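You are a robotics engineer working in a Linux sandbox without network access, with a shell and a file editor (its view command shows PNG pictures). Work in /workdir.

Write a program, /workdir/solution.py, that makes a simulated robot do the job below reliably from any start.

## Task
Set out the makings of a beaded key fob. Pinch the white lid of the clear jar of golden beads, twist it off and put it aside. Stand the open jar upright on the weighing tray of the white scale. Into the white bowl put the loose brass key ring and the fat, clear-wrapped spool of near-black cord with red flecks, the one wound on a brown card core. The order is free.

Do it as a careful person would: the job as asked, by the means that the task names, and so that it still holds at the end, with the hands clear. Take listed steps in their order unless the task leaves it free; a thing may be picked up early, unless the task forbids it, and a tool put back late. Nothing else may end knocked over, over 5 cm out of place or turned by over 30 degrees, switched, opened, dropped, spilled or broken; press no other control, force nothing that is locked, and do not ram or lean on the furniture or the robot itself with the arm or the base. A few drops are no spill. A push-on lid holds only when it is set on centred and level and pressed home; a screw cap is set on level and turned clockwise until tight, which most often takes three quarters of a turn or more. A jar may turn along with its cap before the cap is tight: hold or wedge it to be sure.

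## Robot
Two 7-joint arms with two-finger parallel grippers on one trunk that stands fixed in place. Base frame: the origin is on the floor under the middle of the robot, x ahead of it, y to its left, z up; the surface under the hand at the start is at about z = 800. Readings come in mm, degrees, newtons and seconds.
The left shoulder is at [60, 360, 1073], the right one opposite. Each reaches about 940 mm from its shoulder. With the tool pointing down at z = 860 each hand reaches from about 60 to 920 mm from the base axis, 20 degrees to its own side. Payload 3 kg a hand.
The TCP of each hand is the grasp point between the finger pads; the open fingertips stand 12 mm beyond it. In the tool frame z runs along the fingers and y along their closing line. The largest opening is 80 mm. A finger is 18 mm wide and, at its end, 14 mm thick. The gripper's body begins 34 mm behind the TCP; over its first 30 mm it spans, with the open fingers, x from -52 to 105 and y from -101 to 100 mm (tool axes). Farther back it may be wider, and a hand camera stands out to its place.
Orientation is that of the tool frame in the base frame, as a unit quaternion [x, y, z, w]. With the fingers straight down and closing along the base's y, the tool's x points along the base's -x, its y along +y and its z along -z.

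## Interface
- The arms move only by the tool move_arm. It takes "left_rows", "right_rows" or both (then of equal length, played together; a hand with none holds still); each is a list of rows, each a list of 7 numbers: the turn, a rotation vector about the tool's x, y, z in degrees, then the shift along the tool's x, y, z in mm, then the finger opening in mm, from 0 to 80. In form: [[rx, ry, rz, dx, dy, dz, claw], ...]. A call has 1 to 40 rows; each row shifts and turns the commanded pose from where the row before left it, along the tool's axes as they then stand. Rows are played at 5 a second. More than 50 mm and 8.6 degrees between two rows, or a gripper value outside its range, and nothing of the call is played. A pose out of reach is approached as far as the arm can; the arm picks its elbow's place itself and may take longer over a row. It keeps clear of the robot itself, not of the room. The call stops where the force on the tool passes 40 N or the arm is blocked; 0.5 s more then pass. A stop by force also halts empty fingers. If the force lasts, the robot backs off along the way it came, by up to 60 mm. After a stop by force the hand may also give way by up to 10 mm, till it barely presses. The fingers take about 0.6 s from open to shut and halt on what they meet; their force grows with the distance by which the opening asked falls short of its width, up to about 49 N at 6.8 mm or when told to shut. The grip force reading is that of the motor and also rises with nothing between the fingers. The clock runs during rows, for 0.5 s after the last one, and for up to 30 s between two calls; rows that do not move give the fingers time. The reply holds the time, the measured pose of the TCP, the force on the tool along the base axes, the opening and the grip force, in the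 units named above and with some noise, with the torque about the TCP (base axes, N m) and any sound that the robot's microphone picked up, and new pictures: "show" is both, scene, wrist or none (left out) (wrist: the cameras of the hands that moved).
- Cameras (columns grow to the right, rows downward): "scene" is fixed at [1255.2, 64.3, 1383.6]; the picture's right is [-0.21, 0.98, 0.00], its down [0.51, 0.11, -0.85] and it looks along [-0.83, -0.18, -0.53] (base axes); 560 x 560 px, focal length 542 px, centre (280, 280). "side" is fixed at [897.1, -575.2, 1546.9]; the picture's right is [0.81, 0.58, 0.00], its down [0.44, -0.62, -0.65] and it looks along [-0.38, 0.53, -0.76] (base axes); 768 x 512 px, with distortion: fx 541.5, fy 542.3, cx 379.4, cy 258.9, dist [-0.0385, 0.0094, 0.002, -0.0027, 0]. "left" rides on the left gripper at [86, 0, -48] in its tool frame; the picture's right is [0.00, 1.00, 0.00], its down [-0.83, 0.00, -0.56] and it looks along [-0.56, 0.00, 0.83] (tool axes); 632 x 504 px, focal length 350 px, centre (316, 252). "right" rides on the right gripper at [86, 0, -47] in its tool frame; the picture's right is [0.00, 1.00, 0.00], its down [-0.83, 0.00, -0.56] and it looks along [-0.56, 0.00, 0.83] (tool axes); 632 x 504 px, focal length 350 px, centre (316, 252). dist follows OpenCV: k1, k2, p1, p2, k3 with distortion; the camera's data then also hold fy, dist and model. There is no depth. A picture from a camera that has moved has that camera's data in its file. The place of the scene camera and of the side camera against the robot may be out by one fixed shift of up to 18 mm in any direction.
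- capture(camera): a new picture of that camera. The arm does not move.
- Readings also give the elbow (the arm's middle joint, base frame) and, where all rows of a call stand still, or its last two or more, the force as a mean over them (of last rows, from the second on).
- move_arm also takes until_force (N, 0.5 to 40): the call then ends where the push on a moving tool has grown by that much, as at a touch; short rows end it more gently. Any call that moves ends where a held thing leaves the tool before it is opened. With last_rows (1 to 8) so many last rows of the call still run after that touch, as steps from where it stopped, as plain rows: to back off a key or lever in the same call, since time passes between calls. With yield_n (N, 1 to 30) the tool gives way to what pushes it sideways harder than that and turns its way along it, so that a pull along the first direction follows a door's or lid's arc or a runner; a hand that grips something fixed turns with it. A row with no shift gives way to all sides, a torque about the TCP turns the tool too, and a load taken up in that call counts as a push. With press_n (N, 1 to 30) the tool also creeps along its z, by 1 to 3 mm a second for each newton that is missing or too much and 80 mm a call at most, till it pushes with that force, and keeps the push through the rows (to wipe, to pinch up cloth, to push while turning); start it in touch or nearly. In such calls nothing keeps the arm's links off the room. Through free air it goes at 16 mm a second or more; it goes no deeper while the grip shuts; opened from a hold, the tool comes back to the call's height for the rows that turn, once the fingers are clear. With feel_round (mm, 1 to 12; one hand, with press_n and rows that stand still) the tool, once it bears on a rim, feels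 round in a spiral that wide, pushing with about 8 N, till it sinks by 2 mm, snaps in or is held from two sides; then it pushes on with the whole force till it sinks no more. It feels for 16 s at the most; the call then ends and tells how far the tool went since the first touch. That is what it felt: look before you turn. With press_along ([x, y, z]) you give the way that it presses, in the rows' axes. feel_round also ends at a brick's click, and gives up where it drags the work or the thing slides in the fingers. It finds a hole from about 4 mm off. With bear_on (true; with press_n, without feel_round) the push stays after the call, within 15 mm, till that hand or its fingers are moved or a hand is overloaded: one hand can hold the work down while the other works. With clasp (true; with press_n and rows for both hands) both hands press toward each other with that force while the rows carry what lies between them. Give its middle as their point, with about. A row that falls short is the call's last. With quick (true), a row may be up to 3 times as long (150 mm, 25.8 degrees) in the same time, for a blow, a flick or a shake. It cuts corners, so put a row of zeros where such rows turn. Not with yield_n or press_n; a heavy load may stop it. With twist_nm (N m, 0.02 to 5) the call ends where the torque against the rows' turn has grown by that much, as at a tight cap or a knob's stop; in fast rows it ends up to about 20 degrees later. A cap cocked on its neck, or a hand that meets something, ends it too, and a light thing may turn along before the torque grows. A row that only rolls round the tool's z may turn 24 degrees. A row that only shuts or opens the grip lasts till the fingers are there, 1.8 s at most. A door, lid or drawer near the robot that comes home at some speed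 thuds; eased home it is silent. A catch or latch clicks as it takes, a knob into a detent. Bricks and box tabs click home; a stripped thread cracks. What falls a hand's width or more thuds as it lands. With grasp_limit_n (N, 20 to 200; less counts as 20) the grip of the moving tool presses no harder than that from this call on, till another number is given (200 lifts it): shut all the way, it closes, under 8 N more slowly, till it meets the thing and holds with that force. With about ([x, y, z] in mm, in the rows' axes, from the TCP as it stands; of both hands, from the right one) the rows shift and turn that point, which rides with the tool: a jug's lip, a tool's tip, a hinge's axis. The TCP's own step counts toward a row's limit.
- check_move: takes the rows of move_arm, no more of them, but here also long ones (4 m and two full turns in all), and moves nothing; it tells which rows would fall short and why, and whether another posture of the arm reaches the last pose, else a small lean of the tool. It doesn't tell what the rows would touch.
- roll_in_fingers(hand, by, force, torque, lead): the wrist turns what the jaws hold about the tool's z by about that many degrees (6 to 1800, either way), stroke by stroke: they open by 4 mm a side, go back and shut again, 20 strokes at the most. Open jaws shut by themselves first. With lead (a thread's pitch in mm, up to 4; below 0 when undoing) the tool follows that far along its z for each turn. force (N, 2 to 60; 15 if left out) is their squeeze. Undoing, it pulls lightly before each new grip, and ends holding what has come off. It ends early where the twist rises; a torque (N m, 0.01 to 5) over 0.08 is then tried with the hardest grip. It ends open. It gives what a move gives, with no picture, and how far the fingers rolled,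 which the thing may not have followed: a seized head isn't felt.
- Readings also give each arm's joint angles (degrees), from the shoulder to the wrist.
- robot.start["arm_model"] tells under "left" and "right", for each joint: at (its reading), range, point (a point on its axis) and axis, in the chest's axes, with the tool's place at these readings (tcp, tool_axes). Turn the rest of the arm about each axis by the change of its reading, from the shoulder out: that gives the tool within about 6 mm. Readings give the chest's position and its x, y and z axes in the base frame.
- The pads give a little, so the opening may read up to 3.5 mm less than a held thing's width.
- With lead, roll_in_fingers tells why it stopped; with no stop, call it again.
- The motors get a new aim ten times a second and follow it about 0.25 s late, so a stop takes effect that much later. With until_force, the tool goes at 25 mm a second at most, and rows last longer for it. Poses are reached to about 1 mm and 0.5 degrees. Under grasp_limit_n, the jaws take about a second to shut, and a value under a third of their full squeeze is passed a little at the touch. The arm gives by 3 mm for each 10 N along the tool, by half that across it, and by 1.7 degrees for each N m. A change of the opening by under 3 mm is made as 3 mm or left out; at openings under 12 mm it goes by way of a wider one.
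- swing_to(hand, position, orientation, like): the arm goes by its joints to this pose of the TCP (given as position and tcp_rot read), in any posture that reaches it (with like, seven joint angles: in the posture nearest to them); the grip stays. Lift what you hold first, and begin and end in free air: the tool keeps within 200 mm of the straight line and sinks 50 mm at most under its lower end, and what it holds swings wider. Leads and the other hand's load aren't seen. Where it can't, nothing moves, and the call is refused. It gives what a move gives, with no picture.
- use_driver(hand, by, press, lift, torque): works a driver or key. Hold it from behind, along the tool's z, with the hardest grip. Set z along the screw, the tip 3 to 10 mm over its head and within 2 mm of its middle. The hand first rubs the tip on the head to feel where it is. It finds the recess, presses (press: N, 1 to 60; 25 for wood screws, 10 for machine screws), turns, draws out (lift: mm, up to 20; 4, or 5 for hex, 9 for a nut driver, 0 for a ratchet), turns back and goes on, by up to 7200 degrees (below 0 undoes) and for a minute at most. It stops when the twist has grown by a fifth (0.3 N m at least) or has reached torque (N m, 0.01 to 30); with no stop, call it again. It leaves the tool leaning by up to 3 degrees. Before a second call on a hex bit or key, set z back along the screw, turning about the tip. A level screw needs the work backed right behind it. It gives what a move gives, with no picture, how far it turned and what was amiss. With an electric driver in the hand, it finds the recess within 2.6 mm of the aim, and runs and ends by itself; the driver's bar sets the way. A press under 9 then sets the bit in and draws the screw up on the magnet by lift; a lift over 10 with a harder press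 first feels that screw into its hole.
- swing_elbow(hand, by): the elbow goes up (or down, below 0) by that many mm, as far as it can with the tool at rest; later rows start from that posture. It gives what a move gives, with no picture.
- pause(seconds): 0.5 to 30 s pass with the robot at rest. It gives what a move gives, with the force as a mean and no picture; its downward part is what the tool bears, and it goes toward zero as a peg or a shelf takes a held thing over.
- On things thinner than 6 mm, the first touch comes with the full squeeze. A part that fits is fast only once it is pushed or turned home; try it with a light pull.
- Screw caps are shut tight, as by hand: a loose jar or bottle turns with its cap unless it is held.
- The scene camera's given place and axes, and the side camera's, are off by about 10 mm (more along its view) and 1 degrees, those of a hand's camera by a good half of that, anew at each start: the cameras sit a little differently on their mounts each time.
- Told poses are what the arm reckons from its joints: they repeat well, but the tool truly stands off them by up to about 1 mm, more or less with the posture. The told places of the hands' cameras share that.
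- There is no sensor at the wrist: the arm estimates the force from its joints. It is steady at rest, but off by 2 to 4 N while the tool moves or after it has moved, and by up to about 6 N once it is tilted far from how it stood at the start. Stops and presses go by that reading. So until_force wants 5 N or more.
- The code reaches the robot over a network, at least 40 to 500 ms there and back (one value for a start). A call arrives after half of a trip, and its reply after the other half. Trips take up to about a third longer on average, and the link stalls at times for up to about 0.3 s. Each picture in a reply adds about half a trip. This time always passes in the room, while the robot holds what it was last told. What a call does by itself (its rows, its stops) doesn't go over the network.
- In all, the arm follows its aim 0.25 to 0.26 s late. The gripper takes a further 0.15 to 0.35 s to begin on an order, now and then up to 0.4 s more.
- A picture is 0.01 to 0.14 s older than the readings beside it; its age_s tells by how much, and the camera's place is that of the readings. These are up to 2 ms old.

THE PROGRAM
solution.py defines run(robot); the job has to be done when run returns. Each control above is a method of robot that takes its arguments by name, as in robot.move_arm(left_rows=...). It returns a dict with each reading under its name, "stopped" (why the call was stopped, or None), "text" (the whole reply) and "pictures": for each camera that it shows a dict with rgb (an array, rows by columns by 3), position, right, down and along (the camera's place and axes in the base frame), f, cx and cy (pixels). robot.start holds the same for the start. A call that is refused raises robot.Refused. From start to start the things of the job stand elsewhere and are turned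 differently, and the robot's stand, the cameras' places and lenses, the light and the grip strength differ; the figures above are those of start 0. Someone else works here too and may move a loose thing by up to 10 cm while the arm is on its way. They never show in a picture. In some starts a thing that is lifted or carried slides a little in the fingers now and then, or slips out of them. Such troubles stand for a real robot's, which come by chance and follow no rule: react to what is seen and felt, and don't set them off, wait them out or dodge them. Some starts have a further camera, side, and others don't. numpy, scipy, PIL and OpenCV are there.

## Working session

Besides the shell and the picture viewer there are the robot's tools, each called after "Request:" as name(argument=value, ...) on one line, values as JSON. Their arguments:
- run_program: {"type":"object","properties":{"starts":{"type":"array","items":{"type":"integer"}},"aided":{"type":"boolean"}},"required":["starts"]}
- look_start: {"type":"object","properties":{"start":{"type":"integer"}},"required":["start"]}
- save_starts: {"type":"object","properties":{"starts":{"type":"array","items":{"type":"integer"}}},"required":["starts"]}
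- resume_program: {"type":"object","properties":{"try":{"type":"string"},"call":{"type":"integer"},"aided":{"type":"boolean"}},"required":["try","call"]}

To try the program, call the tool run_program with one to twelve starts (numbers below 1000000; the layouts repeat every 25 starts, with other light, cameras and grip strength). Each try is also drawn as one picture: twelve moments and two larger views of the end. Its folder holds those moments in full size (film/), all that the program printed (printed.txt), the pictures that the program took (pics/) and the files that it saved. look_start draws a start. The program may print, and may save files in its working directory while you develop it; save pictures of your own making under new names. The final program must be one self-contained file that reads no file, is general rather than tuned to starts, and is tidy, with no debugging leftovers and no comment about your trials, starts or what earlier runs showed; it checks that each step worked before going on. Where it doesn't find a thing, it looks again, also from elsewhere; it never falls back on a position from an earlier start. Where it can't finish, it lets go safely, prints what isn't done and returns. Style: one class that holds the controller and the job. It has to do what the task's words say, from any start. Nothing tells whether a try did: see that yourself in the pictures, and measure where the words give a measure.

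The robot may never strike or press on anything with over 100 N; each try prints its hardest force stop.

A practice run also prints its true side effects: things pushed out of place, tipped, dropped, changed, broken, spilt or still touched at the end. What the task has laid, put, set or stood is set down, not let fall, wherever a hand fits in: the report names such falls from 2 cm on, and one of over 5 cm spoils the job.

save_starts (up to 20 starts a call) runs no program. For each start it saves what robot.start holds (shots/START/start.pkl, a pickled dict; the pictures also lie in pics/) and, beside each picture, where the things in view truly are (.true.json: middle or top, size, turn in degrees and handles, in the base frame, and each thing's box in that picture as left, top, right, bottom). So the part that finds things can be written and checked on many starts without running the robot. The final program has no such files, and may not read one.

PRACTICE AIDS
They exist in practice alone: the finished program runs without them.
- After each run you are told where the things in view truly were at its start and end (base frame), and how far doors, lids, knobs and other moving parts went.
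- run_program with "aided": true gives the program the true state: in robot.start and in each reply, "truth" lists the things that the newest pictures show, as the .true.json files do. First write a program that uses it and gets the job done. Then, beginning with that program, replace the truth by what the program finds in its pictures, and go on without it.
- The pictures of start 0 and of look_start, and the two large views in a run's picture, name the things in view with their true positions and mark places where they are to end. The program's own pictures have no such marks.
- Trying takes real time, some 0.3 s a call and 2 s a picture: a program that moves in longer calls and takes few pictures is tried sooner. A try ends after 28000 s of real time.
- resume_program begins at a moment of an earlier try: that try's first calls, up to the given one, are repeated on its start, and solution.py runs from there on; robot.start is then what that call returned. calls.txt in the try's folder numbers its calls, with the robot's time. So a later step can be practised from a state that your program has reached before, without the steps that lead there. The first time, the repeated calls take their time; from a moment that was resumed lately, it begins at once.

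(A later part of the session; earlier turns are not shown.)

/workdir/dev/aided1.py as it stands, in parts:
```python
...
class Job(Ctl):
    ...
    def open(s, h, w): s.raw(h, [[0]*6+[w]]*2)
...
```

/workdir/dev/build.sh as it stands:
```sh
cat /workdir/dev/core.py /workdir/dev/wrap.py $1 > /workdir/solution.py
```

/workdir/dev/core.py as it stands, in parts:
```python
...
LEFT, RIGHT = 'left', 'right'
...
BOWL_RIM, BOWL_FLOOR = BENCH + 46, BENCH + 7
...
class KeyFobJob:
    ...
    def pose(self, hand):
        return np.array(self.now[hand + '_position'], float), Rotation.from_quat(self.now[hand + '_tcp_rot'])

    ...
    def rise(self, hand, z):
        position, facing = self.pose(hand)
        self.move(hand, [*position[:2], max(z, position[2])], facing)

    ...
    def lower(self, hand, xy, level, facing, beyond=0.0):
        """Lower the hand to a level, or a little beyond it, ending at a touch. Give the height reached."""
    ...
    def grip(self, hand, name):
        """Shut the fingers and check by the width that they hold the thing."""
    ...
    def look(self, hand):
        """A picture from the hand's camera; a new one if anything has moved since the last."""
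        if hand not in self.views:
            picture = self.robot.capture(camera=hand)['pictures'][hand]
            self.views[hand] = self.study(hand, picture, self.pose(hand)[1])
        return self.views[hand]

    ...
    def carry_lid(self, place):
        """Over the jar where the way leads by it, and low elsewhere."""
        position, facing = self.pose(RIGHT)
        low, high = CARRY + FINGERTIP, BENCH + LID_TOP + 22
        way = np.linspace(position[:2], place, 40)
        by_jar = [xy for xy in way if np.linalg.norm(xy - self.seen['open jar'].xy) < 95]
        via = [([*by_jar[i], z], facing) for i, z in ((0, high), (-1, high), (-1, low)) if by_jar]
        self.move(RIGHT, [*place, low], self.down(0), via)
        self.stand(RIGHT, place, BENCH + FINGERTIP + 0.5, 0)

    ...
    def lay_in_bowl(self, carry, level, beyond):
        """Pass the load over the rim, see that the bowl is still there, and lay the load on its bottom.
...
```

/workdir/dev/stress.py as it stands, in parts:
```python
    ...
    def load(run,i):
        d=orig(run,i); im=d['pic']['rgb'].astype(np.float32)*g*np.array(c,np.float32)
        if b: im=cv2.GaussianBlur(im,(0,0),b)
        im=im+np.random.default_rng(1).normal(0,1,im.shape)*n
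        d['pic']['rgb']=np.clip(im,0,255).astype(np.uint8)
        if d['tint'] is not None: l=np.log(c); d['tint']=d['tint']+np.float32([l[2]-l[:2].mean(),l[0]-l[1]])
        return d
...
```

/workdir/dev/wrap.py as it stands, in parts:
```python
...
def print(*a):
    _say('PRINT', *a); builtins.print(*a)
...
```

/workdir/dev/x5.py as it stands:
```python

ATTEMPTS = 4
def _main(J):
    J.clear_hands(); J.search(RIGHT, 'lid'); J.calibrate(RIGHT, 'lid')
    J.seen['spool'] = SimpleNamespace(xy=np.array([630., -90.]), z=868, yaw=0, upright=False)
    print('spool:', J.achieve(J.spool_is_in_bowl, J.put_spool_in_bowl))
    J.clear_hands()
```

Request:
run_program(starts=[178,180,181,182,183,184,185,186,187,188,189,190])

```text
start 178: the program ran to its end; ended at 227 s after 114 calls; force stops 0; side effects: none; picture: runs/051_start178/film.png
truly, at the start (base frame, mm): bead jar middle [616.0, -234.0, 846.0], turned 105.0 degrees; wrapped red and teal spool middle [661.0, -331.0, 818.0], turned -90.0 degrees; bead bowl top [562.0, 0.0, 807.0], turned -68.0 degrees; brass key ring middle [590.0, -111.0, 802.0], turned 96.0 degrees; bench scale pan top [628.0, 190.0, 818.0], turned -90.0 degrees; bench scale tare button middle [524.0, 135.0, 819.0], slid to -0.0 (shut 0.0, open 2.0); bench scale middle [610.0, 190.0, 809.0], turned -90.0 degrees; bead bowl middle [562.0, 0.0, 823.0], turned -68.0 degrees; bead jar lid middle [616.0, -234.0, 889.0], turned 105.0 degrees; wrapped lilac spool middle [777.0, 92.0, 814.0], turned 174.0 degrees; wrapped coral spool middle [788.0, 136.0, 814.0], turned 72.0 degrees; wrapped ivory spool middle [804.0, 244.0, 814.0], turned 46.0 degrees; blossom twin pack middle [835.0, 189.0, 814.0], turned -52.0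 degrees; iceland blue cord spool middle [853.0, -52.0, 922.0], turned -90.0 degrees; empty bobbin middle [785.0, 345.0, 822.0], turned 110.0 degrees; clear pack of orange cord middle [837.0, 64.0, 815.0], turned -90.0 degrees
truly, at the end (base frame, mm): bead jar middle [624.0, 198.0, 864.0], turned 14.0 degrees; wrapped red and teal spool middle [544.0, 13.0, 834.0], turned -84.0 degrees; bead bowl top [562.0, 0.0, 807.0], turned -68.0 degrees; brass key ring middle [562.0, 0.0, 809.0], turned 20.0 degrees; bench scale pan top [628.0, 190.0, 818.0], turned -90.0 degrees; bead jar lid middle [557.0, -399.0, 807.0], turned -146.0 degrees; order card middle [570.0, 620.0, 800.0], turned -94.0 degrees
truly, parts that move: bench scale tare button slides from 0 (shut) to 2 (open) mm: -0 at the start, -0 to -0 on the way, -0 at the end; mailing box lid turns from 0 (shut) to 115 (open) degrees: -0 at the start, -0 to -0 on the way, -0 at the end
Done: the lid twisted off and put aside
Done: the open jar on the scale
Done: the key ring in the bowl
Done: the spool in the bowl

start 180: the program ran to its end; ended at 232 s after 108 calls; force stops 0; side effects: none; picture: runs/051_start180/film.png
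truly, at the start (base frame, mm): bead jar middle [715.0, -109.0, 846.0], turned -86.0 degrees; wrapped red and teal spool middle [661.0, -231.0, 818.0], turned -90.0 degrees; bead bowl top [544.0, 76.0, 807.0], turned -9.0 degrees; brass key ring middle [552.0, -17.0, 802.0], turned -113.0 degrees; bench scale pan top [628.0, 290.0, 818.0], turned -90.0 degrees; bench scale tare button middle [524.0, 235.0, 819.0], slid to -0.0 (shut 0.0, open 2.0); bench scale middle [610.0, 290.0, 809.0], turned -90.0 degrees; bead bowl middle [544.0, 76.0, 823.0], turned -9.0 degrees; bead jar lid middle [715.0, -109.0, 889.0], turned -86.0 degrees; wrapped coral spool middle [788.0, 236.0, 814.0], turned 72.0 degrees; wrapped lilac spool middle [777.0, 192.0, 814.0], turned 174.0 degrees; wrapped ivory spool middle [804.0, 344.0, 814.0], turned 46.0 degrees; empty bobbin middle [785.0, 445.0, 822.0], turned 110.0 degrees; blossom twin pack middle [835.0, 289.0, 814.0], turned -52.0 degrees; blue cord cone middle [855.0, 400.0, 862.0], turned -90.0 degrees; empty bobbin middle [775.0, 490.0, 822.0], turned 70.0 degrees
truly, at the end (base frame, mm): bead jar middle [625.0, 292.0, 864.0], turned -176.0 degrees; wrapped red and teal spool middle [528.0, 90.0, 835.0], turned -87.0 degrees; bead bowl top [546.0, 76.0, 807.0], turned -10.0 degrees; brass key ring middle [545.0, 76.0, 809.0], turned 149.0 degrees; bench scale pan top [628.0, 290.0, 818.0], turned -90.0 degrees; bench scale tare button middle [524.0, 235.0, 819.0], slid to -0.0 (shut 0.0, open 2.0); bench scale middle [610.0, 290.0, 809.0], turned -90.0 degrees; sponge middle [570.0, -700.0, 816.0]; order card middle [570.0, 720.0, 800.0], turned -94.0 degrees
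truly, parts that move: bench scale tare button slides from 0 (shut) to 2 (open) mm: -0 at the start, -0 to -0 on the way, -0 at the end; mailing box lid turns from 0 (shut) to 115 (open) degrees: -0 at the start, -0 to -0 on the way, -0 at the end
Done: the lid twisted off and put aside
Done: the open jar on the scale
Done: the key ring in the bowl
Done: the spool in the bowl

start 181: the program ran to its end; ended at 314 s after 152 calls; force stops 0; side effects: brass key ring was let fall 4 cm into its place; picture: runs/051_start181/film.png
truly, at the start (base frame, mm): bead jar middle [513.0, -59.0, 846.0], turned -40.0 degrees; wrapped red and teal spool middle [661.0, -281.0, 818.0], turned -90.0 degrees; bead bowl top [605.0, 64.0, 807.0], turned 163.0 degrees; brass key ring middle [633.0, -42.0, 802.0], turned -85.0 degrees; bench scale pan top [628.0, 240.0, 818.0], turned -90.0 degrees; bead jar lid middle [513.0, -59.0, 889.0], turned -40.0 degrees; bench scale tare button middle [524.0, 185.0, 819.0], slid to -0.0 (shut 0.0, open 2.0); bench scale middle [610.0, 240.0, 809.0], turned -90.0 degrees; bead bowl middle [605.0, 64.0, 823.0], turned 163.0 degrees; jade blue cord spool middle [853.0, -91.0, 922.0], turned -90.0 degrees; wrapped lilac spool middle [777.0, 141.0, 814.0], turned 174.0 degrees; wrapped coral spool middle [788.0, 186.0, 814.0], turned 72.0 degrees
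truly, at the end (base frame, mm): bead jar middle [619.0, 231.0, 864.0], turned -127.0 degrees; wrapped red and teal spool middle [595.0, 71.0, 844.0], turned 35.0 degrees; bead bowl top [603.0, 66.0, 807.0], turned 169.0 degrees; brass key ring middle [601.0, 67.0, 809.0], turned 119.0 degrees; bench scale pan top [628.0, 240.0, 818.0], turned -90.0 degrees; bead jar lid middle [556.0, -357.0, 807.0], turned 74.0 degrees; bench scale middle [610.0, 240.0, 809.0], turned -90.0 degrees; bench scale tare button middle [524.0, 185.0, 819.0], slid to -0.0 (shut 0.0, open 2.0); sponge middle [570.0, -750.0, 816.0]
truly, parts that move: bench scale tare button slides from 0 (shut) to 2 (open) mm: -0 at the start, -0 to -0 on the way, -0 at the end; mailing box lid turns from 0 (shut) to 115 (open) degrees: -0 at the start, -0 to -0 on the way, -0 at the end
Trouble: the ring slipped out of the fingers.
Trouble: the spool slipped out of the fingers.
Trouble: the spool slipped out of the fingers.
Done: the lid twisted off and put aside
Done: the open jar on the scale
Done: the key ring in the bowl
Done: the spool in the bowl

start 182: the program ran to its end; ended at 228 s after 114 calls; force stops 0; side effects: none; picture: runs/051_start182/film.png
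truly, at the start (base frame, mm): bead jar middle [568.0, -327.0, 846.0], turned 9.0 degrees; wrapped red and teal spool middle [711.0, -281.0, 818.0], turned -90.0 degrees; bead bowl top [690.0, 61.0, 807.0], turned 174.0 degrees; brass key ring middle [671.0, -40.0, 802.0], turned 153.0 degrees; bench scale pan top [678.0, 240.0, 818.0], turned -90.0 degrees; bead jar lid middle [568.0, -327.0, 889.0], turned 9.0 degrees; bench scale tare button middle [574.0, 185.0, 819.0], slid to -0.0 (shut 0.0, open 2.0); bead bowl middle [690.0, 61.0, 823.0], turned 174.0 degrees; bench scale middle [660.0, 240.0, 809.0], turned -90.0 degrees; wrapped lilac spool middle [827.0, 142.0, 814.0], turned 174.0 degrees; iceland blue cord spool middle [903.0, -2.0, 922.0], turned -90.0 degrees; wrapped coral spool middle [838.0, 186.0, 814.0], turned 72.0 degrees; prussian blue cord spool middle [903.0, -32.0, 922.0], turned -90.0 degrees; sea blue cord spool middle [932.0, -3.0, 956.0], turned -90.0 degrees; wrapped dusky rose spool middle [849.0, 8.0, 815.0], turned -17.0 degrees
truly, at the end (base frame, mm): bead jar middle [674.0, 221.0, 864.0], turned -87.0 degrees; wrapped red and teal spool middle [672.0, 74.0, 834.0], turned -85.0 degrees; bead bowl top [691.0, 61.0, 807.0], turned 174.0 degrees; brass key ring middle [691.0, 60.0, 809.0], turned 72.0 degrees; bench scale pan top [678.0, 240.0, 818.0], turned -90.0 degrees; bead jar lid middle [707.0, -418.0, 807.0], turned 118.0 degrees; order card middle [620.0, 670.0, 800.0], turned -94.0 degrees; bench scale tare button middle [574.0, 185.0, 819.0], slid to -0.0 (shut 0.0, open 2.0); bench scale middle [660.0, 240.0, 809.0], turned -90.0 degrees
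truly, parts that move: bench scale tare button slides from 0 (shut) to 2 (open) mm: -0 at the start, -0 to -0 on the way, -0 at the end; mailing box lid turns from 0 (shut) to 115 (open) degrees: -0 at the start, -0 to -0 on the way, -0 at the end
Done: the lid twisted off and put aside
Done: the open jar on the scale
Done: the key ring in the bowl
Done: the spool in the bowl

start 183: the program ran to its end; ended at 259 s after 128 calls; force stops 0; side effects: none; picture: runs/051_start183/film.png
truly, at the start (base frame, mm): bead jar middle [697.0, -98.0, 846.0], turned 143.0 degrees; wrapped red and teal spool middle [711.0, -281.0, 818.0], turned -90.0 degrees; bead bowl top [575.0, 48.0, 807.0], turned -82.0 degrees; brass key ring middle [574.0, -74.0, 802.0], turned -93.0 degrees; bench scale pan top [678.0, 240.0, 818.0], turned -90.0 degrees; bench scale tare button middle [574.0, 185.0, 819.0], slid to -0.0 (shut 0.0, open 2.0); bench scale middle [660.0, 240.0, 809.0], turned -90.0 degrees; bead bowl middle [575.0, 48.0, 823.0], turned -82.0 degrees; bead jar lid middle [697.0, -98.0, 889.0], turned 143.0 degrees; wrapped lilac spool middle [827.0, 141.0, 814.0], turned 174.0 degrees; wrapped coral spool middle [838.0, 186.0, 814.0], turned 72.0 degrees; iceland blue cord spool middle [903.0, -2.0, 922.0], turned -90.0 degrees; wrapped ivory spool middle [854.0, 293.0, 814.0], turned 46.0 degrees; sea blue cord spool middle [932.0, -3.0, 956.0], turned -90.0 degrees; prussian blue cord spool middle [903.0, -32.0, 922.0], turned -90.0 degrees; blossom twin pack middle [885.0, 239.0, 814.0], turned -52.0 degrees
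truly, at the end (base frame, mm): bead jar middle [683.0, 225.0, 864.0], turned 46.0 degrees; wrapped red and teal spool middle [566.0, 57.0, 840.0], turned -99.0 degrees; bead bowl top [575.0, 48.0, 807.0], turned -82.0 degrees; brass key ring middle [576.0, 47.0, 809.0], turned 149.0 degrees; bench scale pan top [678.0, 240.0, 818.0], turned -90.0 degrees; bead jar lid middle [609.0, -346.0, 807.0], turned -108.0 degrees; order card middle [620.0, 670.0, 800.0], turned -94.0 degrees; bench scale tare button middle [574.0, 185.0, 819.0], slid to -0.0 (shut 0.0, open 2.0); bench scale middle [660.0, 240.0, 809.0], turned -90.0 degrees
truly, parts that move: bench scale tare button slides from 0 (shut) to 2 (open) mm: -0 at the start, -0 to -0 on the way, -0 at the end; mailing box lid turns from 0 (shut) to 115 (open) degrees: -0 at the start, -0 to -0 on the way, -0 at the end
Trouble: the ring slipped out of the fingers.
Done: the lid twisted off and put aside
Done: the open jar on the scale
Done: the key ring in the bowl
Done: the spool in the bowl

start 184: the program ran to its end; ended at 237 s after 111 calls; force stops 0; side effects: none; picture: runs/051_start184/film.png
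truly, at the start (base frame, mm): bead jar middle [649.0, -241.0, 846.0], turned -93.0 degrees; wrapped red and teal spool middle [761.0, -281.0, 818.0], turned -90.0 degrees; bead bowl top [675.0, 31.0, 807.0], turned 118.0 degrees; brass key ring middle [703.0, -64.0, 802.0], turned 60.0 degrees; bench scale pan top [728.0, 240.0, 818.0], turned -90.0 degrees; bench scale tare button middle [624.0, 185.0, 819.0], slid to -0.0 (shut 0.0, open 2.0); bead jar lid middle [649.0, -241.0, 889.0], turned -93.0 degrees; bead bowl middle [675.0, 31.0, 823.0], turned 118.0 degrees; bench scale middle [710.0, 240.0, 809.0], turned -90.0 degrees; wrapped lilac spool middle [877.0, 141.0, 814.0], turned 174.0 degrees
truly, at the end (base frame, mm): bead jar middle [737.0, 258.0, 864.0], turned 177.0 degrees; wrapped red and teal spool middle [665.0, 40.0, 839.0], turned -97.0 degrees; bead bowl top [675.0, 31.0, 807.0], turned 118.0 degrees; brass key ring middle [672.0, 32.0, 809.0], turned -75.0 degrees; bench scale pan top [728.0, 240.0, 818.0], turned -90.0 degrees; bead jar lid middle [669.0, -360.0, 807.0], turned 17.0 degrees
truly, parts that move: bench scale tare button slides from 0 (shut) to 2 (open) mm: -0 at the start, -0 to -0 on the way, -0 at the end; mailing box lid turns from 0 (shut) to 115 (open) degrees: -0 at the start, -0 to -0 on the way, -0 at the end
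Done: the lid twisted off and put aside
Done: the open jar on the scale
Done: the key ring in the bowl
Done: the spool in the bowl

start 185: the program ran to its end; ended at 226 s after 110 calls; force stops 0; side effects: none; picture: runs/051_start185/film.png
truly, at the start (base frame, mm): bead jar middle [613.0, -125.0, 846.0], turned -131.0 degrees; wrapped red and teal spool middle [761.0, -231.0, 818.0], turned -90.0 degrees; bead bowl top [627.0, 121.0, 807.0], turned -90.0 degrees; brass key ring middle [745.0, 11.0, 802.0], turned 39.0 degrees; bench scale pan top [728.0, 290.0, 818.0], turned -90.0 degrees; bead jar lid middle [613.0, -125.0, 889.0], turned -131.0 degrees; bench scale tare button middle [624.0, 235.0, 819.0], slid to -0.0 (shut 0.0, open 2.0); bead bowl middle [627.0, 121.0, 823.0], turned -90.0 degrees; bench scale middle [710.0, 290.0, 809.0], turned -90.0 degrees
truly, at the end (base frame, mm): bead jar middle [723.0, 292.0, 864.0], turned 149.0 degrees; wrapped red and teal spool middle [617.0, 129.0, 839.0], turned -99.0 degrees; bead bowl top [627.0, 121.0, 807.0], turned -89.0 degrees; brass key ring middle [626.0, 122.0, 809.0], turned -95.0 degrees; bench scale pan top [728.0, 290.0, 818.0], turned -90.0 degrees; bead jar lid middle [653.0, -303.0, 807.0], turned -22.0 degrees; bench scale tare button middle [624.0, 235.0, 819.0], slid to -0.0 (shut 0.0, open 2.0); sponge middle [670.0, -700.0, 816.0]
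truly, parts that move: bench scale tare button slides from 0 (shut) to 2 (open) mm: -0 at the start, -0 to -0 on the way, -0 at the end; mailing box lid turns from 0 (shut) to 115 (open) degrees: -0 at the start, -0 to -0 on the way, -0 at the end
Done: the lid twisted off and put aside
Done: the open jar on the scale
Done: the key ring in the bowl
Done: the spool in the bowl

start 186: the program ran to its end; ended at 236 s after 112 calls; force stops 0; side effects: none; picture: runs/051_start186/film.png
truly, at the start (base frame, mm): bead jar middle [720.0, -199.0, 846.0], turned -91.0 degrees; wrapped red and teal spool middle [761.0, -281.0, 818.0], turned -90.0 degrees; bead bowl top [702.0, 72.0, 807.0], turned -180.0 degrees; brass key ring middle [741.0, -30.0, 802.0], turned 53.0 degrees; bench scale pan top [728.0, 240.0, 818.0], turned -90.0 degrees; bench scale tare button middle [624.0, 185.0, 819.0], slid to -0.0 (shut 0.0, open 2.0); bead jar lid middle [720.0, -199.0, 889.0], turned -91.0 degrees; bead bowl middle [702.0, 72.0, 823.0], turned -180.0 degrees; bench scale middle [710.0, 240.0, 809.0], turned -90.0 degrees; wrapped lilac spool middle [877.0, 141.0, 814.0], turned 174.0 degrees; wrapped coral spool middle [888.0, 186.0, 814.0], turned 72.0 degrees
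truly, at the end (base frame, mm): bead jar middle [731.0, 228.0, 864.0], turned -179.0 degrees; wrapped red and teal spool middle [692.0, 83.0, 839.0], turned -104.0 degrees; bead bowl top [702.0, 73.0, 807.0], turned -179.0 degrees; brass key ring middle [699.0, 74.0, 809.0], turned -59.0 degrees; bench scale pan top [728.0, 240.0, 818.0], turned -90.0 degrees; bead jar lid middle [672.0, -359.0, 807.0], turned 19.0 degrees
truly, parts that move: bench scale tare button slides from 0 (shut) to 2 (open) mm: -0 at the start, -0 to -0 on the way, -0 at the end; mailing box lid turns from 0 (shut) to 115 (open) degrees: -0 at the start, -0 to -0 on the way, -0 at the end
Done: the lid twisted off and put aside
Done: the open jar on the scale
Done: the key ring in the bowl
Done: the spool in the bowl

start 187: the program ran to its end; ended at 253 s after 115 calls; force stops 0; side effects: none; picture: runs/051_start187/film.png
truly, at the start (base frame, mm): bead jar middle [570.0, -204.0, 846.0], turned 118.0 degrees; wrapped red and teal spool middle [711.0, -331.0, 818.0], turned -90.0 degrees; bead bowl top [702.0, 3.0, 807.0], turned -158.0 degrees; brass key ring middle [608.0, -126.0, 802.0], turned 144.0 degrees; bench scale pan top [678.0, 190.0, 818.0], turned -90.0 degrees; bead jar lid middle [570.0, -204.0, 889.0], turned 118.0 degrees; bench scale tare button middle [574.0, 135.0, 819.0], slid to -0.0 (shut 0.0, open 2.0); bench scale middle [660.0, 190.0, 809.0], turned -90.0 degrees; bead bowl middle [702.0, 3.0, 823.0], turned -158.0 degrees; wrapped lilac spool middle [827.0, 92.0, 814.0], turned 174.0 degrees; wrapped coral spool middle [838.0, 136.0, 814.0], turned 72.0 degrees
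truly, at the end (base frame, mm): bead jar middle [683.0, 169.0, 864.0], turned 48.0 degrees; wrapped red and teal spool middle [710.0, 21.0, 840.0], turned -101.0 degrees; bead bowl top [720.0, 11.0, 807.0], turned -175.0 degrees; brass key ring middle [720.0, 14.0, 809.0], turned 144.0 degrees; bench scale pan top [678.0, 190.0, 818.0], turned -90.0 degrees; bead jar lid middle [620.0, -307.0, 807.0], turned -136.0 degrees; order card middle [620.0, 620.0, 800.0], turned -94.0 degrees
truly, parts that move: bench scale tare button slides from 0 (shut) to 2 (open) mm: -0 at the start, -0 to -0 on the way, -0 at the end; mailing box lid turns from 0 (shut) to 115 (open) degrees: -0 at the start, -0 to -0 on the way, -0 at the end
Done: the lid twisted off and put aside
Done: the open jar on the scale
Done: the key ring in the bowl
Done: the spool in the bowl

start 188: the program ran to its end; ended at 245 s after 132 calls; force stops 0; side effects: none; picture: runs/051_start188/film.png
truly, at the start (base frame, mm): bead jar middle [680.0, -139.0, 846.0], turned -147.0 degrees; wrapped red and teal spool middle [661.0, -331.0, 818.0], turned -90.0 degrees; bead bowl top [553.0, -2.0, 807.0], turned -83.0 degrees; brass key ring middle [492.0, -122.0, 802.0], turned -93.0 degrees; bench scale pan top [628.0, 190.0, 818.0], turned -90.0 degrees; bench scale middle [610.0, 190.0, 809.0], turned -90.0 degrees; bench scale tare button middle [524.0, 135.0, 819.0], slid to -0.0 (shut 0.0, open 2.0); bead bowl middle [553.0, -2.0, 823.0], turned -83.0 degrees; wrapped lilac spool middle [777.0, 91.0, 814.0], turned 174.0 degrees; wrapped coral spool middle [788.0, 136.0, 814.0], turned 72.0 degrees; bead jar lid middle [680.0, -139.0, 889.0], turned -147.0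 degrees; iceland blue cord spool middle [853.0, -52.0, 922.0], turned -90.0 degrees; sea blue cord spool middle [882.0, -53.0, 956.0], turned -90.0 degrees; wrapped ivory spool middle [804.0, 243.0, 814.0], turned 46.0 degrees; prussian blue cord spool middle [853.0, -82.0, 922.0], turned -90.0 degrees; blossom twin pack middle [835.0, 189.0, 814.0], turned -52.0 degrees
truly, at the end (base frame, mm): bead jar middle [626.0, 194.0, 864.0], turned 132.0 degrees; wrapped red and teal spool middle [543.0, 5.0, 845.0], turned 36.0 degrees; bead bowl top [553.0, -1.0, 807.0], turned -81.0 degrees; brass key ring middle [552.0, -1.0, 809.0], turned -154.0 degrees; bench scale pan top [628.0, 190.0, 818.0], turned -90.0 degrees; bead jar lid middle [563.0, -411.0, 807.0], turned -38.0 degrees; order card middle [570.0, 620.0, 800.0], turned -94.0 degrees
truly, parts that move: bench scale tare button slides from 0 (shut) to 2 (open) mm: -0 at the start, -0 to -0 on the way, -0 at the end; mailing box lid turns from 0 (shut) to 115 (open) degrees: -0 at the start, -0 to -0 on the way, -0 at the end
Trouble: the spool slipped out of the fingers.
Done: the lid twisted off and put aside
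Done: the open jar on the scale
Done: the key ring in the bowl
Done: the spool in the bowl

start 189: the program ran to its end; ended at 268 s after 141 calls; force stops 0; side effects: none; picture: runs/051_start189/film.png
truly, at the start (base frame, mm): bead jar middle [606.0, -412.0, 846.0], turned -73.0 degrees; wrapped red and teal spool middle [711.0, -331.0, 818.0], turned -90.0 degrees; bead bowl top [656.0, 5.0, 807.0], turned 143.0 degrees; brass key ring middle [570.0, -107.0, 802.0], turned -99.0 degrees; bench scale pan top [678.0, 190.0, 818.0], turned -90.0 degrees; bead jar lid middle [606.0, -412.0, 889.0], turned -73.0 degrees; bench scale tare button middle [574.0, 135.0, 819.0], slid to -0.0 (shut 0.0, open 2.0); bead bowl middle [656.0, 5.0, 823.0], turned 143.0 degrees; bench scale middle [660.0, 190.0, 809.0], turned -90.0 degrees
truly, at the end (base frame, mm): bead jar middle [677.0, 191.0, 864.0], turned -168.0 degrees; wrapped red and teal spool middle [645.0, 14.0, 841.0], turned -101.0 degrees; bead bowl top [655.0, 5.0, 807.0], turned 143.0 degrees; brass key ring middle [654.0, 5.0, 809.0], turned -154.0 degrees; bench scale pan top [678.0, 190.0, 818.0], turned -90.0 degrees; bead jar lid middle [618.0, -402.0, 807.0], turned 28.0 degrees; order card middle [620.0, 620.0, 800.0], turned -94.0 degrees
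truly, parts that move: bench scale tare button slides from 0 (shut) to 2 (open) mm: -0 at the start, -0 to -0 on the way, -0 at the end; mailing box lid turns from 0 (shut) to 115 (open) degrees: -0 at the start, -0 to -0 on the way, -0 at the end
Trouble: the closed jar slipped out of the fingers.
Trouble: the lid slipped out of the fingers.
Done: the lid twisted off and put aside
Done: the open jar on the scale
Done: the key ring in the bowl
Done: the spool in the bowl

start 190: the program ran to its end; ended at 292 s after 161 calls; force stops 0; side effects: bead bowl was pushed out of place; brass key ring was let fall 3 cm into its place; picture: runs/051_start190/film.png
truly, at the start (base frame, mm): bead jar middle [636.0, -260.0, 846.0], turned -88.0 degrees; wrapped red and teal spool middle [761.0, -281.0, 818.0], turned -90.0 degrees; bead bowl top [645.0, 33.0, 807.0], turned 18.0 degrees; brass key ring middle [618.0, -66.0, 802.0], turned -32.0 degrees; bench scale pan top [728.0, 240.0, 818.0], turned -90.0 degrees; bench scale tare button middle [624.0, 185.0, 819.0], slid to -0.0 (shut 0.0, open 2.0); bench scale middle [710.0, 240.0, 809.0], turned -90.0 degrees; bead bowl middle [645.0, 33.0, 823.0], turned 18.0 degrees; bead jar lid middle [636.0, -260.0, 889.0], turned -88.0 degrees; wrapped lilac spool middle [877.0, 142.0, 814.0], turned 174.0 degrees; wrapped coral spool middle [888.0, 186.0, 814.0], turned 72.0 degrees; iceland blue cord spool middle [953.0, -2.0, 922.0], turned -90.0 degrees; wrapped ivory spool middle [904.0, 294.0, 814.0], turned 46.0 degrees; sea blue cord spool middle [982.0, -3.0, 956.0], turned -90.0 degrees; prussian blue cord spool middle [953.0, -32.0, 922.0], turned -90.0 degrees; blossom twin pack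 middle [935.0, 239.0, 814.0], turned -52.0 degrees
truly, at the end (base frame, mm): bead jar middle [733.0, 240.0, 864.0], turned -171.0 degrees; wrapped red and teal spool middle [633.0, 99.0, 844.0], turned 30.0 degrees; bead bowl top [641.0, 95.0, 807.0], turned -3.0 degrees; brass key ring middle [638.0, 97.0, 809.0], turned -129.0 degrees; bench scale pan top [728.0, 240.0, 818.0], turned -90.0 degrees; bead jar lid middle [666.0, -390.0, 807.0], turned 22.0 degrees
truly, parts that move: bench scale tare button slides from 0 (shut) to 2 (open) mm: -0 at the start, -0 to -0 on the way, -0 at the end; mailing box lid turns from 0 (shut) to 115 (open) degrees: -0 at the start, -0 to -0 on the way, -0 at the end
Trouble: the ring slipped out of the fingers.
Trouble: the spool slipped out of the fingers.
Trouble: the bowl is no longer in its place.
Done: the lid twisted off and put aside
Done: the open jar on the scale
Done: the key ring in the bowl
Done: the spool in the bowl
```

```bash
cd /workdir; ls runs/051_start190/pics | grep png | tr '\n' ' '; echo; cat runs/051_start190/calls.txt | sed -n 84,161p | tr '\n' ';'; cat dev/sheet.py dev/mont.py | head -60
```

```text
000_left.png 000_right.png 000_scene.png 000_side.png 007_right.png 009_right.png 012_right.png 014_right.png 016_right.png 040_right.png 049_right.png 057_right.png 061_left.png 063_left.png 066_left.png 068_left.png 080_left.png 084_right.png 086_right.png 088_right.png 103_right.png 105_right.png 107_right.png 110_right.png 122_right.png 124_right.png 126_right.png 137_right.png 147_right.png 149_right.png 151_right.png 154_right.png 156_right.png 166_right.png 178_right.png 181_right.png 184_left.png 188_right.png 
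84 160.0 s move_arm;85 160.0 s capture;86 162.2 s move_arm;87 162.3 s capture;88 163.3 s move_arm;89 168.5 s move_arm;90 170.3 s move_arm;91 171.6 s move_arm;92 172.5 s move_arm;93 173.9 s move_arm;94 174.9 s move_arm;95 178.2 s move_arm;96 182.6 s move_arm;97 182.6 s capture;98 185.9 s move_arm;99 186.0 s capture;100 188.2 s move_arm;101 188.3 s capture;102 189.5 s move_arm;103 194.7 s move_arm;104 196.7 s move_arm;105 197.8 s move_arm;106 200.8 s move_arm;107 203.8 s move_arm;108 204.8 s move_arm;109 207.0 s move_arm;110 207.0 s capture;111 208.2 s move_arm;112 211.7 s move_arm;113 214.6 s move_arm;114 215.7 s move_arm;115 217.0 s move_arm;116 218.2 s move_arm;117 220.7 s move_arm;118 224.4 s move_arm;119 224.5 s capture;120 226.7 s move_arm;121 226.8 s capture;122 228.9 s move_arm;123 229.0 s capture;124 231.7 s move_arm;125 231.8 s capture;126 233.9 s move_arm;127 233.9 s capture;128 234.9 s move_arm;129 240.3 s move_arm;130 242.4 s move_arm;131 243.7 s move_arm;132 246.9 s move_arm;133 249.7 s move_arm;134 250.7 s move_arm;135 253.1 s move_arm;136 253.1 s capture;137 255.3 s move_arm;138 256.4 s move_arm;139 257.2 s move_arm;140 259.9 s move_arm;141 261.9 s move_arm;142 264.6 s move_arm;143 266.3 s move_arm;144 267.5 s move_arm;145 268.5 s move_arm;146 270.4 s move_arm;147 270.5 s capture;148 274.1 s move_arm;149 274.1 s capture;150 275.4 s move_arm;151 277.8 s move_arm;152 277.8 s capture;153 279.9 s move_arm;154 283.8 s move_arm;155 284.6 s move_arm;156 284.7 s capture;157 286.0 s move_arm;158 286.9 s move_arm;159 287.9 s move_arm;160 291.6 s move_arm;161 292.4 s move_arm;import pickle,glob,sys,cv2,numpy as np,os
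def sheet(files,out,n=4,w=474):
    ims=[]
    for f in files:
        d=pickle.load(open(f,'rb')); im=d['pic']['rgb'][...,::-1].copy()
        im=cv2.resize(im,(w,w*504//632),interpolation=cv2.INTER_AREA)
        cv2.putText(im,f.split('/')[-2][:12]+' '+os.path.basename(f)[5:-4],(4,16),0,0.5,(0,255,255),1); ims.append(im)
    while len(ims)%n: ims.append(ims[0]*0)
    cv2.imwrite(out,np.vstack([np.hstack(ims[i:i+n]) for i in range(0,len(ims),n)]))
if __name__=='__main__':
    fs=[]
    for run in sys.argv[1].split(','):
      for t in sys.argv[2].split(','): fs+=sorted(glob.glob(f'/workdir/runs/{run}*/snap_*_{t}.pkl'))[-1:]
    sheet(fs,'/tmp/a.png')
import pickle,numpy as np,cv2,sys
cam=sys.argv[1]; ss=[int(a) for a in sys.argv[3:]]
ims=[]
for s in ss:
    st=pickle.load(open(f'/workdir/shots/{s}/start.pkl','rb'))
    im=st['pictures'][cam]['rgb'][...,::-1].copy()
    cv2.putText(im,str(s),(5,25),0,0.9,(0,255,255),2)
    ims.append(im)
n=3 if cam!='side' else 2
while len(ims)%n: ims.append(ims[0]*0)
cv2.imwrite(sys.argv[2],np.vstack([np.hstack(ims[i:i+n]) for i in range(0,len(ims),n)]))
```

View /workdir/runs/051_start190/film.png

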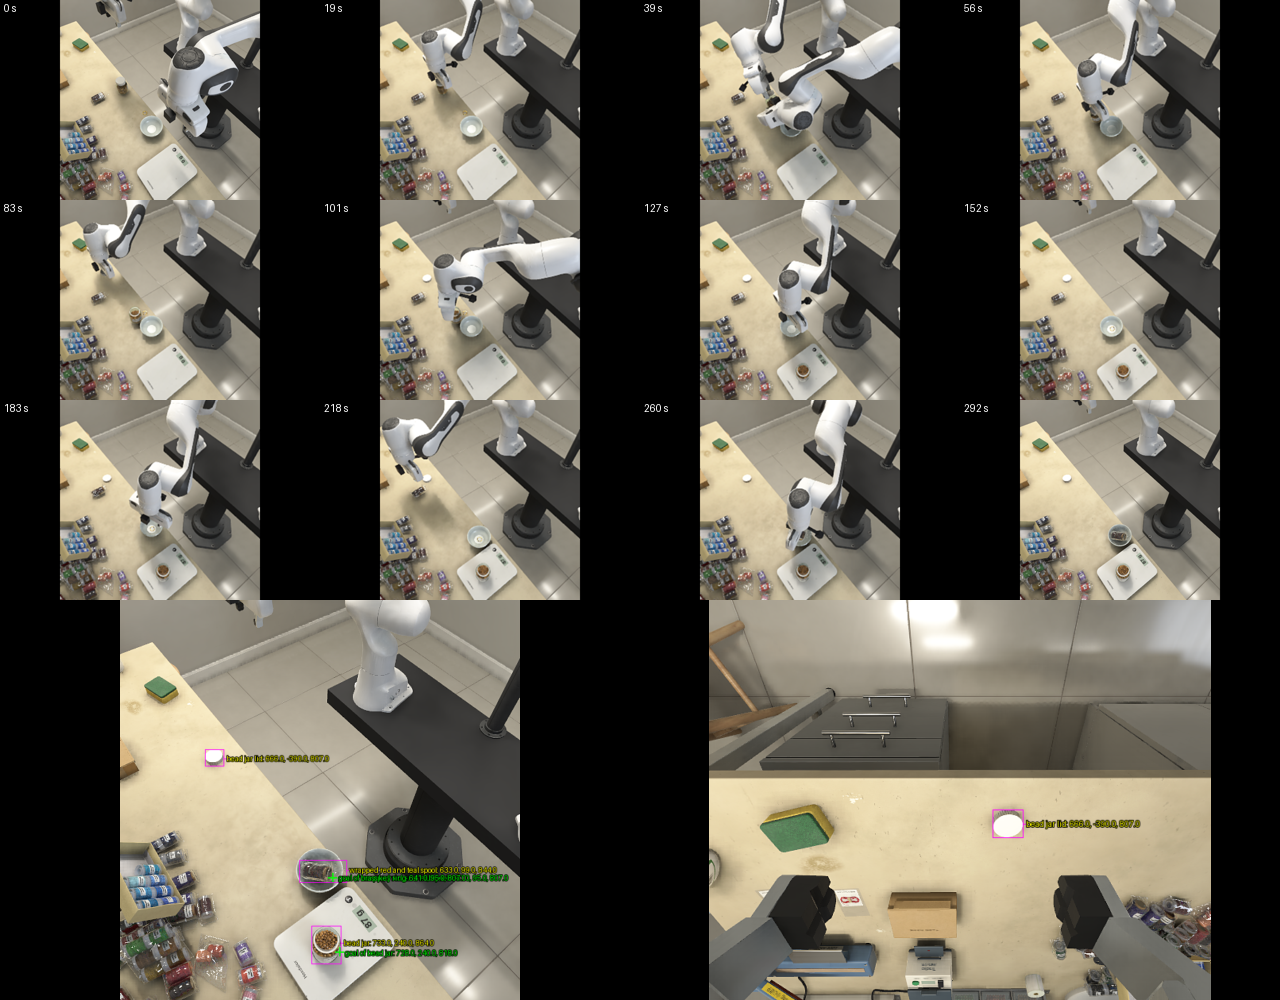

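```bash
cd /workdir; cat > dev/pp.py <<'E'
import sys,cv2,json,numpy as np,glob
run=sys.argv[1]; ims=[]
for n in sys.argv[2:]:
    f=glob.glob(f'/workdir/runs/{run}/pics/{int(n):03d}_*.png')[0]
    j=json.load(open(f[:-3]+'json'))
    im=cv2.resize(cv2.imread(f),(421,336),interpolation=cv2.INTER_AREA)
    pos=j.get('position')
    cv2.putText(im,f'{n} {np.round(pos).astype(int).tolist() if pos else ""}',(4,16),0,0.5,(0,0,255),1); ims.append(im)
while len(ims)%3: ims.append(ims[0]*0)
cv2.imwrite('/tmp/a.png',np.vstack([np.hstack(ims[i:i+3]) for i in range(0,len(ims),3)]))
E
python3 dev/pp.py 051_start190 110 122 124 126 137 147 149 151 166; cat runs/051_start190/pics/137_right.json | head -c 600
```

```text
{"position": [557.6, 32.2, 923.9], "right": [-0.0029, 1.0, -0.0013], "down": [0.8266, 0.0031, 0.5628], "along": [0.5628, 0.0005, -0.8266], "f": 349.5, "cx": 316.0, "cy": 252.0, "age_s": 0.043}
```

View /tmp/a.png

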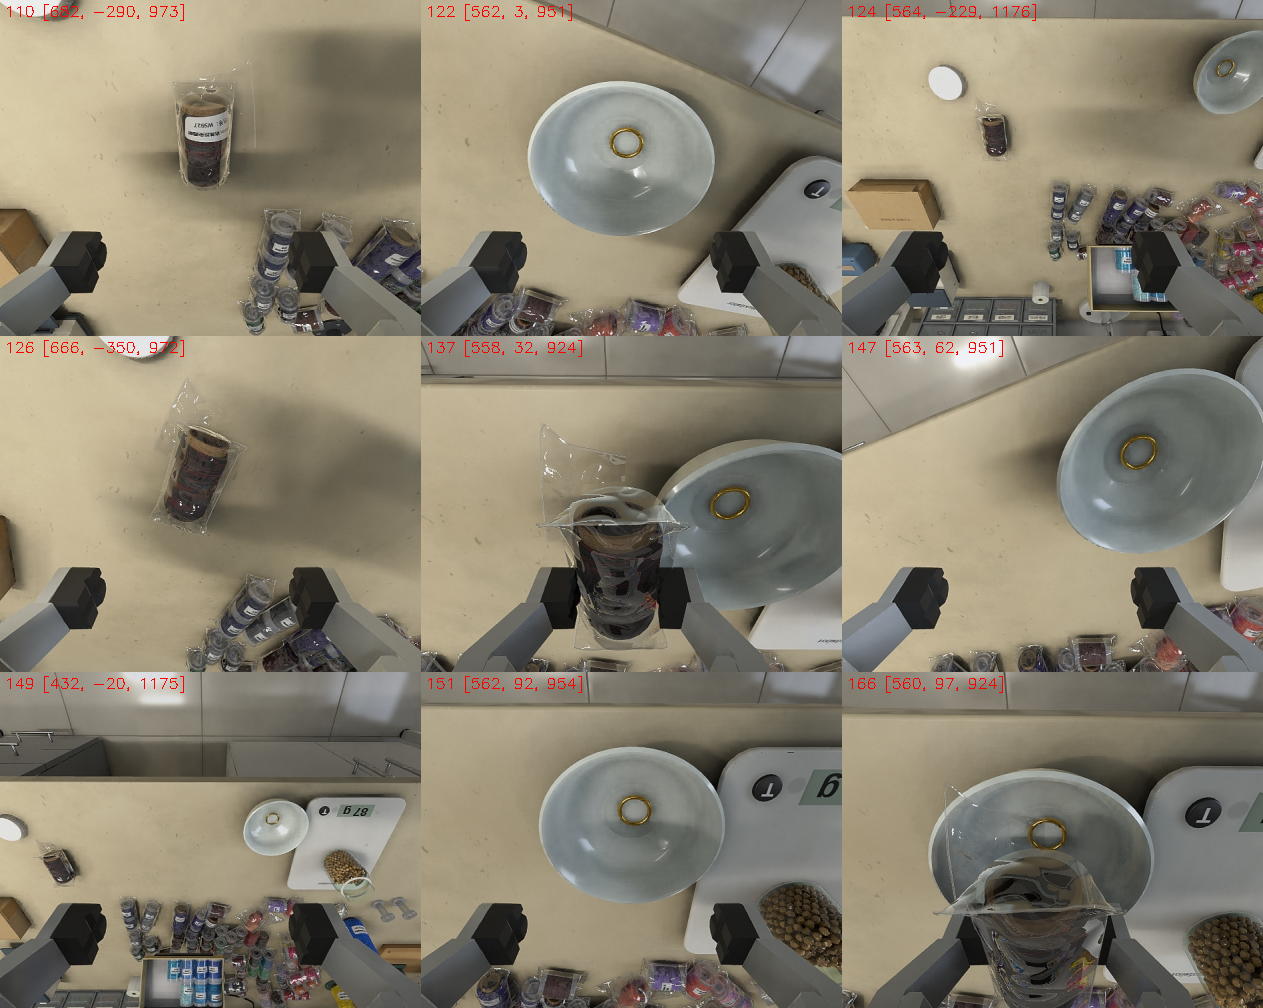

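```bash
cd /workdir; cat > dev/x6.py <<'E'

def _main(J):
    J.claw[RIGHT] = 0.0
    p, f = J.pose(RIGHT)
    J.load[RIGHT] = SimpleNamespace(name='spool', origin=p, facing=f)
    print('at', p)
    for k in range(2):
        print('touch', J.lower(RIGHT, p[:2], 819, f))
        J.rise(RIGHT, p[2])
    J.look(RIGHT)
E
sh dev/build.sh /workdir/dev/x6.py
```

```text
(no output)
```

Request:
resume_program(try="051_start190", call=106)

```text
start 190: the program ran to its end; ended at 210 s after 7 calls; force stops 0; side effects: pack ember is still touched; brass key ring was let fall 3 cm into its place; picture: runs/052_start190/film.png
truly, at the start (base frame, mm): bead jar middle [636.0, -260.0, 846.0], turned -88.0 degrees; wrapped red and teal spool middle [761.0, -281.0, 818.0], turned -90.0 degrees; bead bowl top [645.0, 33.0, 807.0], turned 18.0 degrees; brass key ring middle [618.0, -66.0, 802.0], turned -32.0 degrees; bench scale pan top [728.0, 240.0, 818.0], turned -90.0 degrees; bench scale tare button middle [624.0, 185.0, 819.0], slid to -0.0 (shut 0.0, open 2.0); bench scale middle [710.0, 240.0, 809.0], turned -90.0 degrees; bead bowl middle [645.0, 33.0, 823.0], turned 18.0 degrees; bead jar lid middle [636.0, -260.0, 889.0], turned -88.0 degrees; wrapped lilac spool middle [877.0, 142.0, 814.0], turned 174.0 degrees; wrapped coral spool middle [888.0, 186.0, 814.0], turned 72.0 degrees; iceland blue cord spool middle [953.0, -2.0, 922.0], turned -90.0 degrees; wrapped ivory spool middle [904.0, 294.0, 814.0], turned 46.0 degrees; sea blue cord spool middle [982.0, -3.0, 956.0], turned -90.0 degrees; prussian blue cord spool middle [953.0, -32.0, 922.0], turned -90.0 degrees; blossom twin pack middle [935.0, 239.0, 814.0], turned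 -52.0 degrees
truly, at the end (base frame, mm): bead jar middle [733.0, 240.0, 864.0], turned -171.0 degrees; wrapped red and teal spool middle [670.0, -91.0, 858.0], turned 90.0 degrees; bead bowl top [645.0, 33.0, 807.0], turned 18.0 degrees; brass key ring middle [642.0, 35.0, 809.0], turned -108.0 degrees; bench scale pan top [728.0, 240.0, 818.0], turned -90.0 degrees; bead bowl middle [645.0, 33.0, 823.0], turned 18.0 degrees; wrapped dusky rose spool middle [899.0, 8.0, 815.0], turned -17.0 degrees; wrapped purple cone middle [938.0, -84.0, 815.0], turned -100.0 degrees; slate twin pack middle [920.0, -163.0, 814.0], turned -110.0 degrees; navy twin pack middle [912.0, -210.0, 814.0], turned -93.0 degrees; bench scale tare button middle [624.0, 185.0, 819.0], slid to -0.0 (shut 0.0, open 2.0); jade blue cord spool middle [953.0, -91.0, 922.0], turned -90.0 degrees; whale-fall blue cord spool middle [953.0, -61.0, 922.0], turned -90.0 degrees; wrapped plum spool middle [946.0, -4.0, 815.0], turned -111.0 degrees; prussian blue cord spool middle [953.0, -32.0, 922.0], turned -90.0 degrees; purple twin pack middle [952.0, -48.0, 814.0], turned -110.0 degrees
truly, parts that move: bench scale tare button slides from 0 (shut) to 2 (open) mm: -0 at the start, -0 to -0 on the way, -0 at the end; mailing box lid turns from 0 (shut) to 115 (open) degrees: -0 at the start, -0 to -0 on the way, -0 at the end
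at [677.8 -81.4 877.6]
touch 837.0
touch 837.0
```

```bash
cd /workdir; d=$(ls -d runs/052*); cat $d/log.txt | sed 's/ J \[.*//' | cut -c1-170; ls $d/pics | tail -4
```

```text
PRINT at [677.8 -81.4 877.6]
#1 203.6 r run._main.lower 14 [678.7, -81.9, 837.0] [0, 0, 0] F [0.2, 2.0, 0.2] o 32.7 40.9 stopped in row 11 (right hand): the force on the tool changed by as much as wa
#2 204.6 r run._main.lower 6 [678.2, -81.9, 837.0] [0, 0, 0] F [0.5, 2.2, 0.0] o 32.7 40.3 stopped in row 3 (right hand): the force on the tool changed by as much as was 
PRINT touch 837.0
#3 205.6 r _main.rise.move 2 [677.7, -82.5, 876.8] [0, 0, 0] F [1.2, 0.5, -0.1] o 32.7 41.4 
#4 208.2 r run._main.lower 13 [677.4, -81.1, 837.0] [0, 0, 0] F [1.1, 0.5, 0.6] o 32.7 41.3 stopped in row 10 (right hand): the force on the tool changed by as much as wa
#5 209.2 r run._main.lower 6 [677.7, -81.0, 837.0] [0, 0, 0] F [0.6, 0.5, 0.7] o 32.7 40.9 stopped in row 3 (right hand): the force on the tool changed by as much as was 
PRINT touch 837.0
#6 210.2 r _main.rise.move 2 [677.7, -81.6, 877.2] [0, 0, 0] F [-0.3, -0.1, -1.1] o 32.7 40.9 
#7 look r
141_right.json
141_right.png
```

```bash
cd /workdir; python3 - <<'E'
s=open('dev/core.py').read()
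old='''        position, facing = self.pose(RIGHT)
        if self.lower(RIGHT, position[:2], reached + 14, facing) > reached + 18:
            self.load[RIGHT].origin, self.load[RIGHT].facing = self.pose(RIGHT)
            raise RuntimeError('the spool has slid and hangs from the fingers')
        self.lay_in_bowl(carry, BOWL_RIM - 9 + reached - level, 12)
'''
new='''        self.lay_in_bowl(carry + self.sag_of_spool(reached + 3), BOWL_RIM - 9 + reached - level, 12)

    def sag_of_spool(self, level):
        """Feel for the bench to learn how far the spool, or the stiff flap of its wrap, has turned down in the grip."""
        position, facing = self.pose(RIGHT)
        sag = self.lower(RIGHT, position[:2], level, facing) - level
        if sag > 20:
            self.load[RIGHT].origin, self.load[RIGHT].facing = self.pose(RIGHT)
            raise RuntimeError('the spool has slid and hangs from the fingers')
        return sag
'''
assert old in s
s=s.replace(old,new)
open('dev/core.py','w').write(s)
E
awk 'length>120' dev/core.py; sh dev/build.sh /workdir/dev/x5.py; ls runs/051_start187/pics | grep png | tr '\n' ' '; cat runs/051_start187/calls.txt | tr '\n' ';' | sed 's/move_arm/m/g; s/ s / /g'
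```

```text
000_left.png 000_right.png 000_scene.png 000_side.png 007_right.png 010_right.png 012_right.png 015_right.png 017_right.png 043_right.png 053_right.png 061_right.png 065_left.png 068_left.png 070_left.png 072_left.png 084_left.png 088_right.png 091_right.png 093_right.png 102_right.png 108_right.png 111_right.png 113_right.png 115_right.png 126_right.png 131_right.png 133_right.png 136_left.png 140_right.png 1 1.1 m;2 3.6 m;3 5.0 m;4 6.8 m;5 9.7 m;6 10.0 capture;7 12.7 m;8 13.0 capture;9 17.3 m;10 17.7 capture;11 19.0 m;12 19.4 capture;13 21.5 m;14 21.9 capture;15 26.0 m;16 28.3 m;17 29.8 m;18 32.0 m;19 34.8 m;20 38.6 m;21 40.9 m;22 43.1 m;23 47.9 m;24 49.6 m;25 51.1 m;26 54.6 m;27 60.9 m;28 63.3 m;29 65.2 m;30 66.9 m;31 68.2 m;32 69.8 m;33 70.2 capture;34 74.9 m;35 79.5 m;36 81.7 m;37 90.2 m;38 91.5 m;39 92.6 m;40 93.0 capture;41 100.3 m;42 105.8 m;43 107.3 m;44 108.6 m;45 111.1 m;46 111.5 capture;47 114.0 m;48 116.2 m;49 116.6 capture;50 119.8 m;51 120.2 capture;52 123.6 m;53 124.0 capture;54 125.8 m;55 126.2 capture;56 130.6 m;57 132.8 m;58 134.3 m;59 138.2 m;60 142.1 m;61 143.8 m;62 145.1 m;63 147.2 m;64 147.6 capture;65 150.7 m;66 154.7 m;67 155.1 capture;68 159.1 m;69 159.5 capture;70 163.0 m;71 163.4 capture;72 164.7 m;73 169.2 m;74 170.3 m;75 172.1 m;76 173.5 m;77 175.2 m;78 177.8 m;79 178.2 capture;80 181.2 m;81 182.7 m;82 184.2 m;83 185.8 m;84 186.2 capture;85 187.6 m;86 188.1 capture;87 191.1 m;88 191.5 capture;89 194.1 m;90 194.5 capture;91 196.2 m;92 201.8 m;93 204.0 m;94 205.6 m;95 208.4 m;96 211.5 m;97 212.9 m;98 216.0 m;99 216.3 capture;100 221.7 m;101 223.4 m;102 224.7 m;103 225.1 capture;104 229.1 m;105 229.4 capture;106 231.8 m;107 234.7 m;108 235.1 capture;109 238.2 m;110 242.9 m;111 243.3 capture;112 245.8 m;113 247.1 m;114 248.3 m;115 252.8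 m;
```

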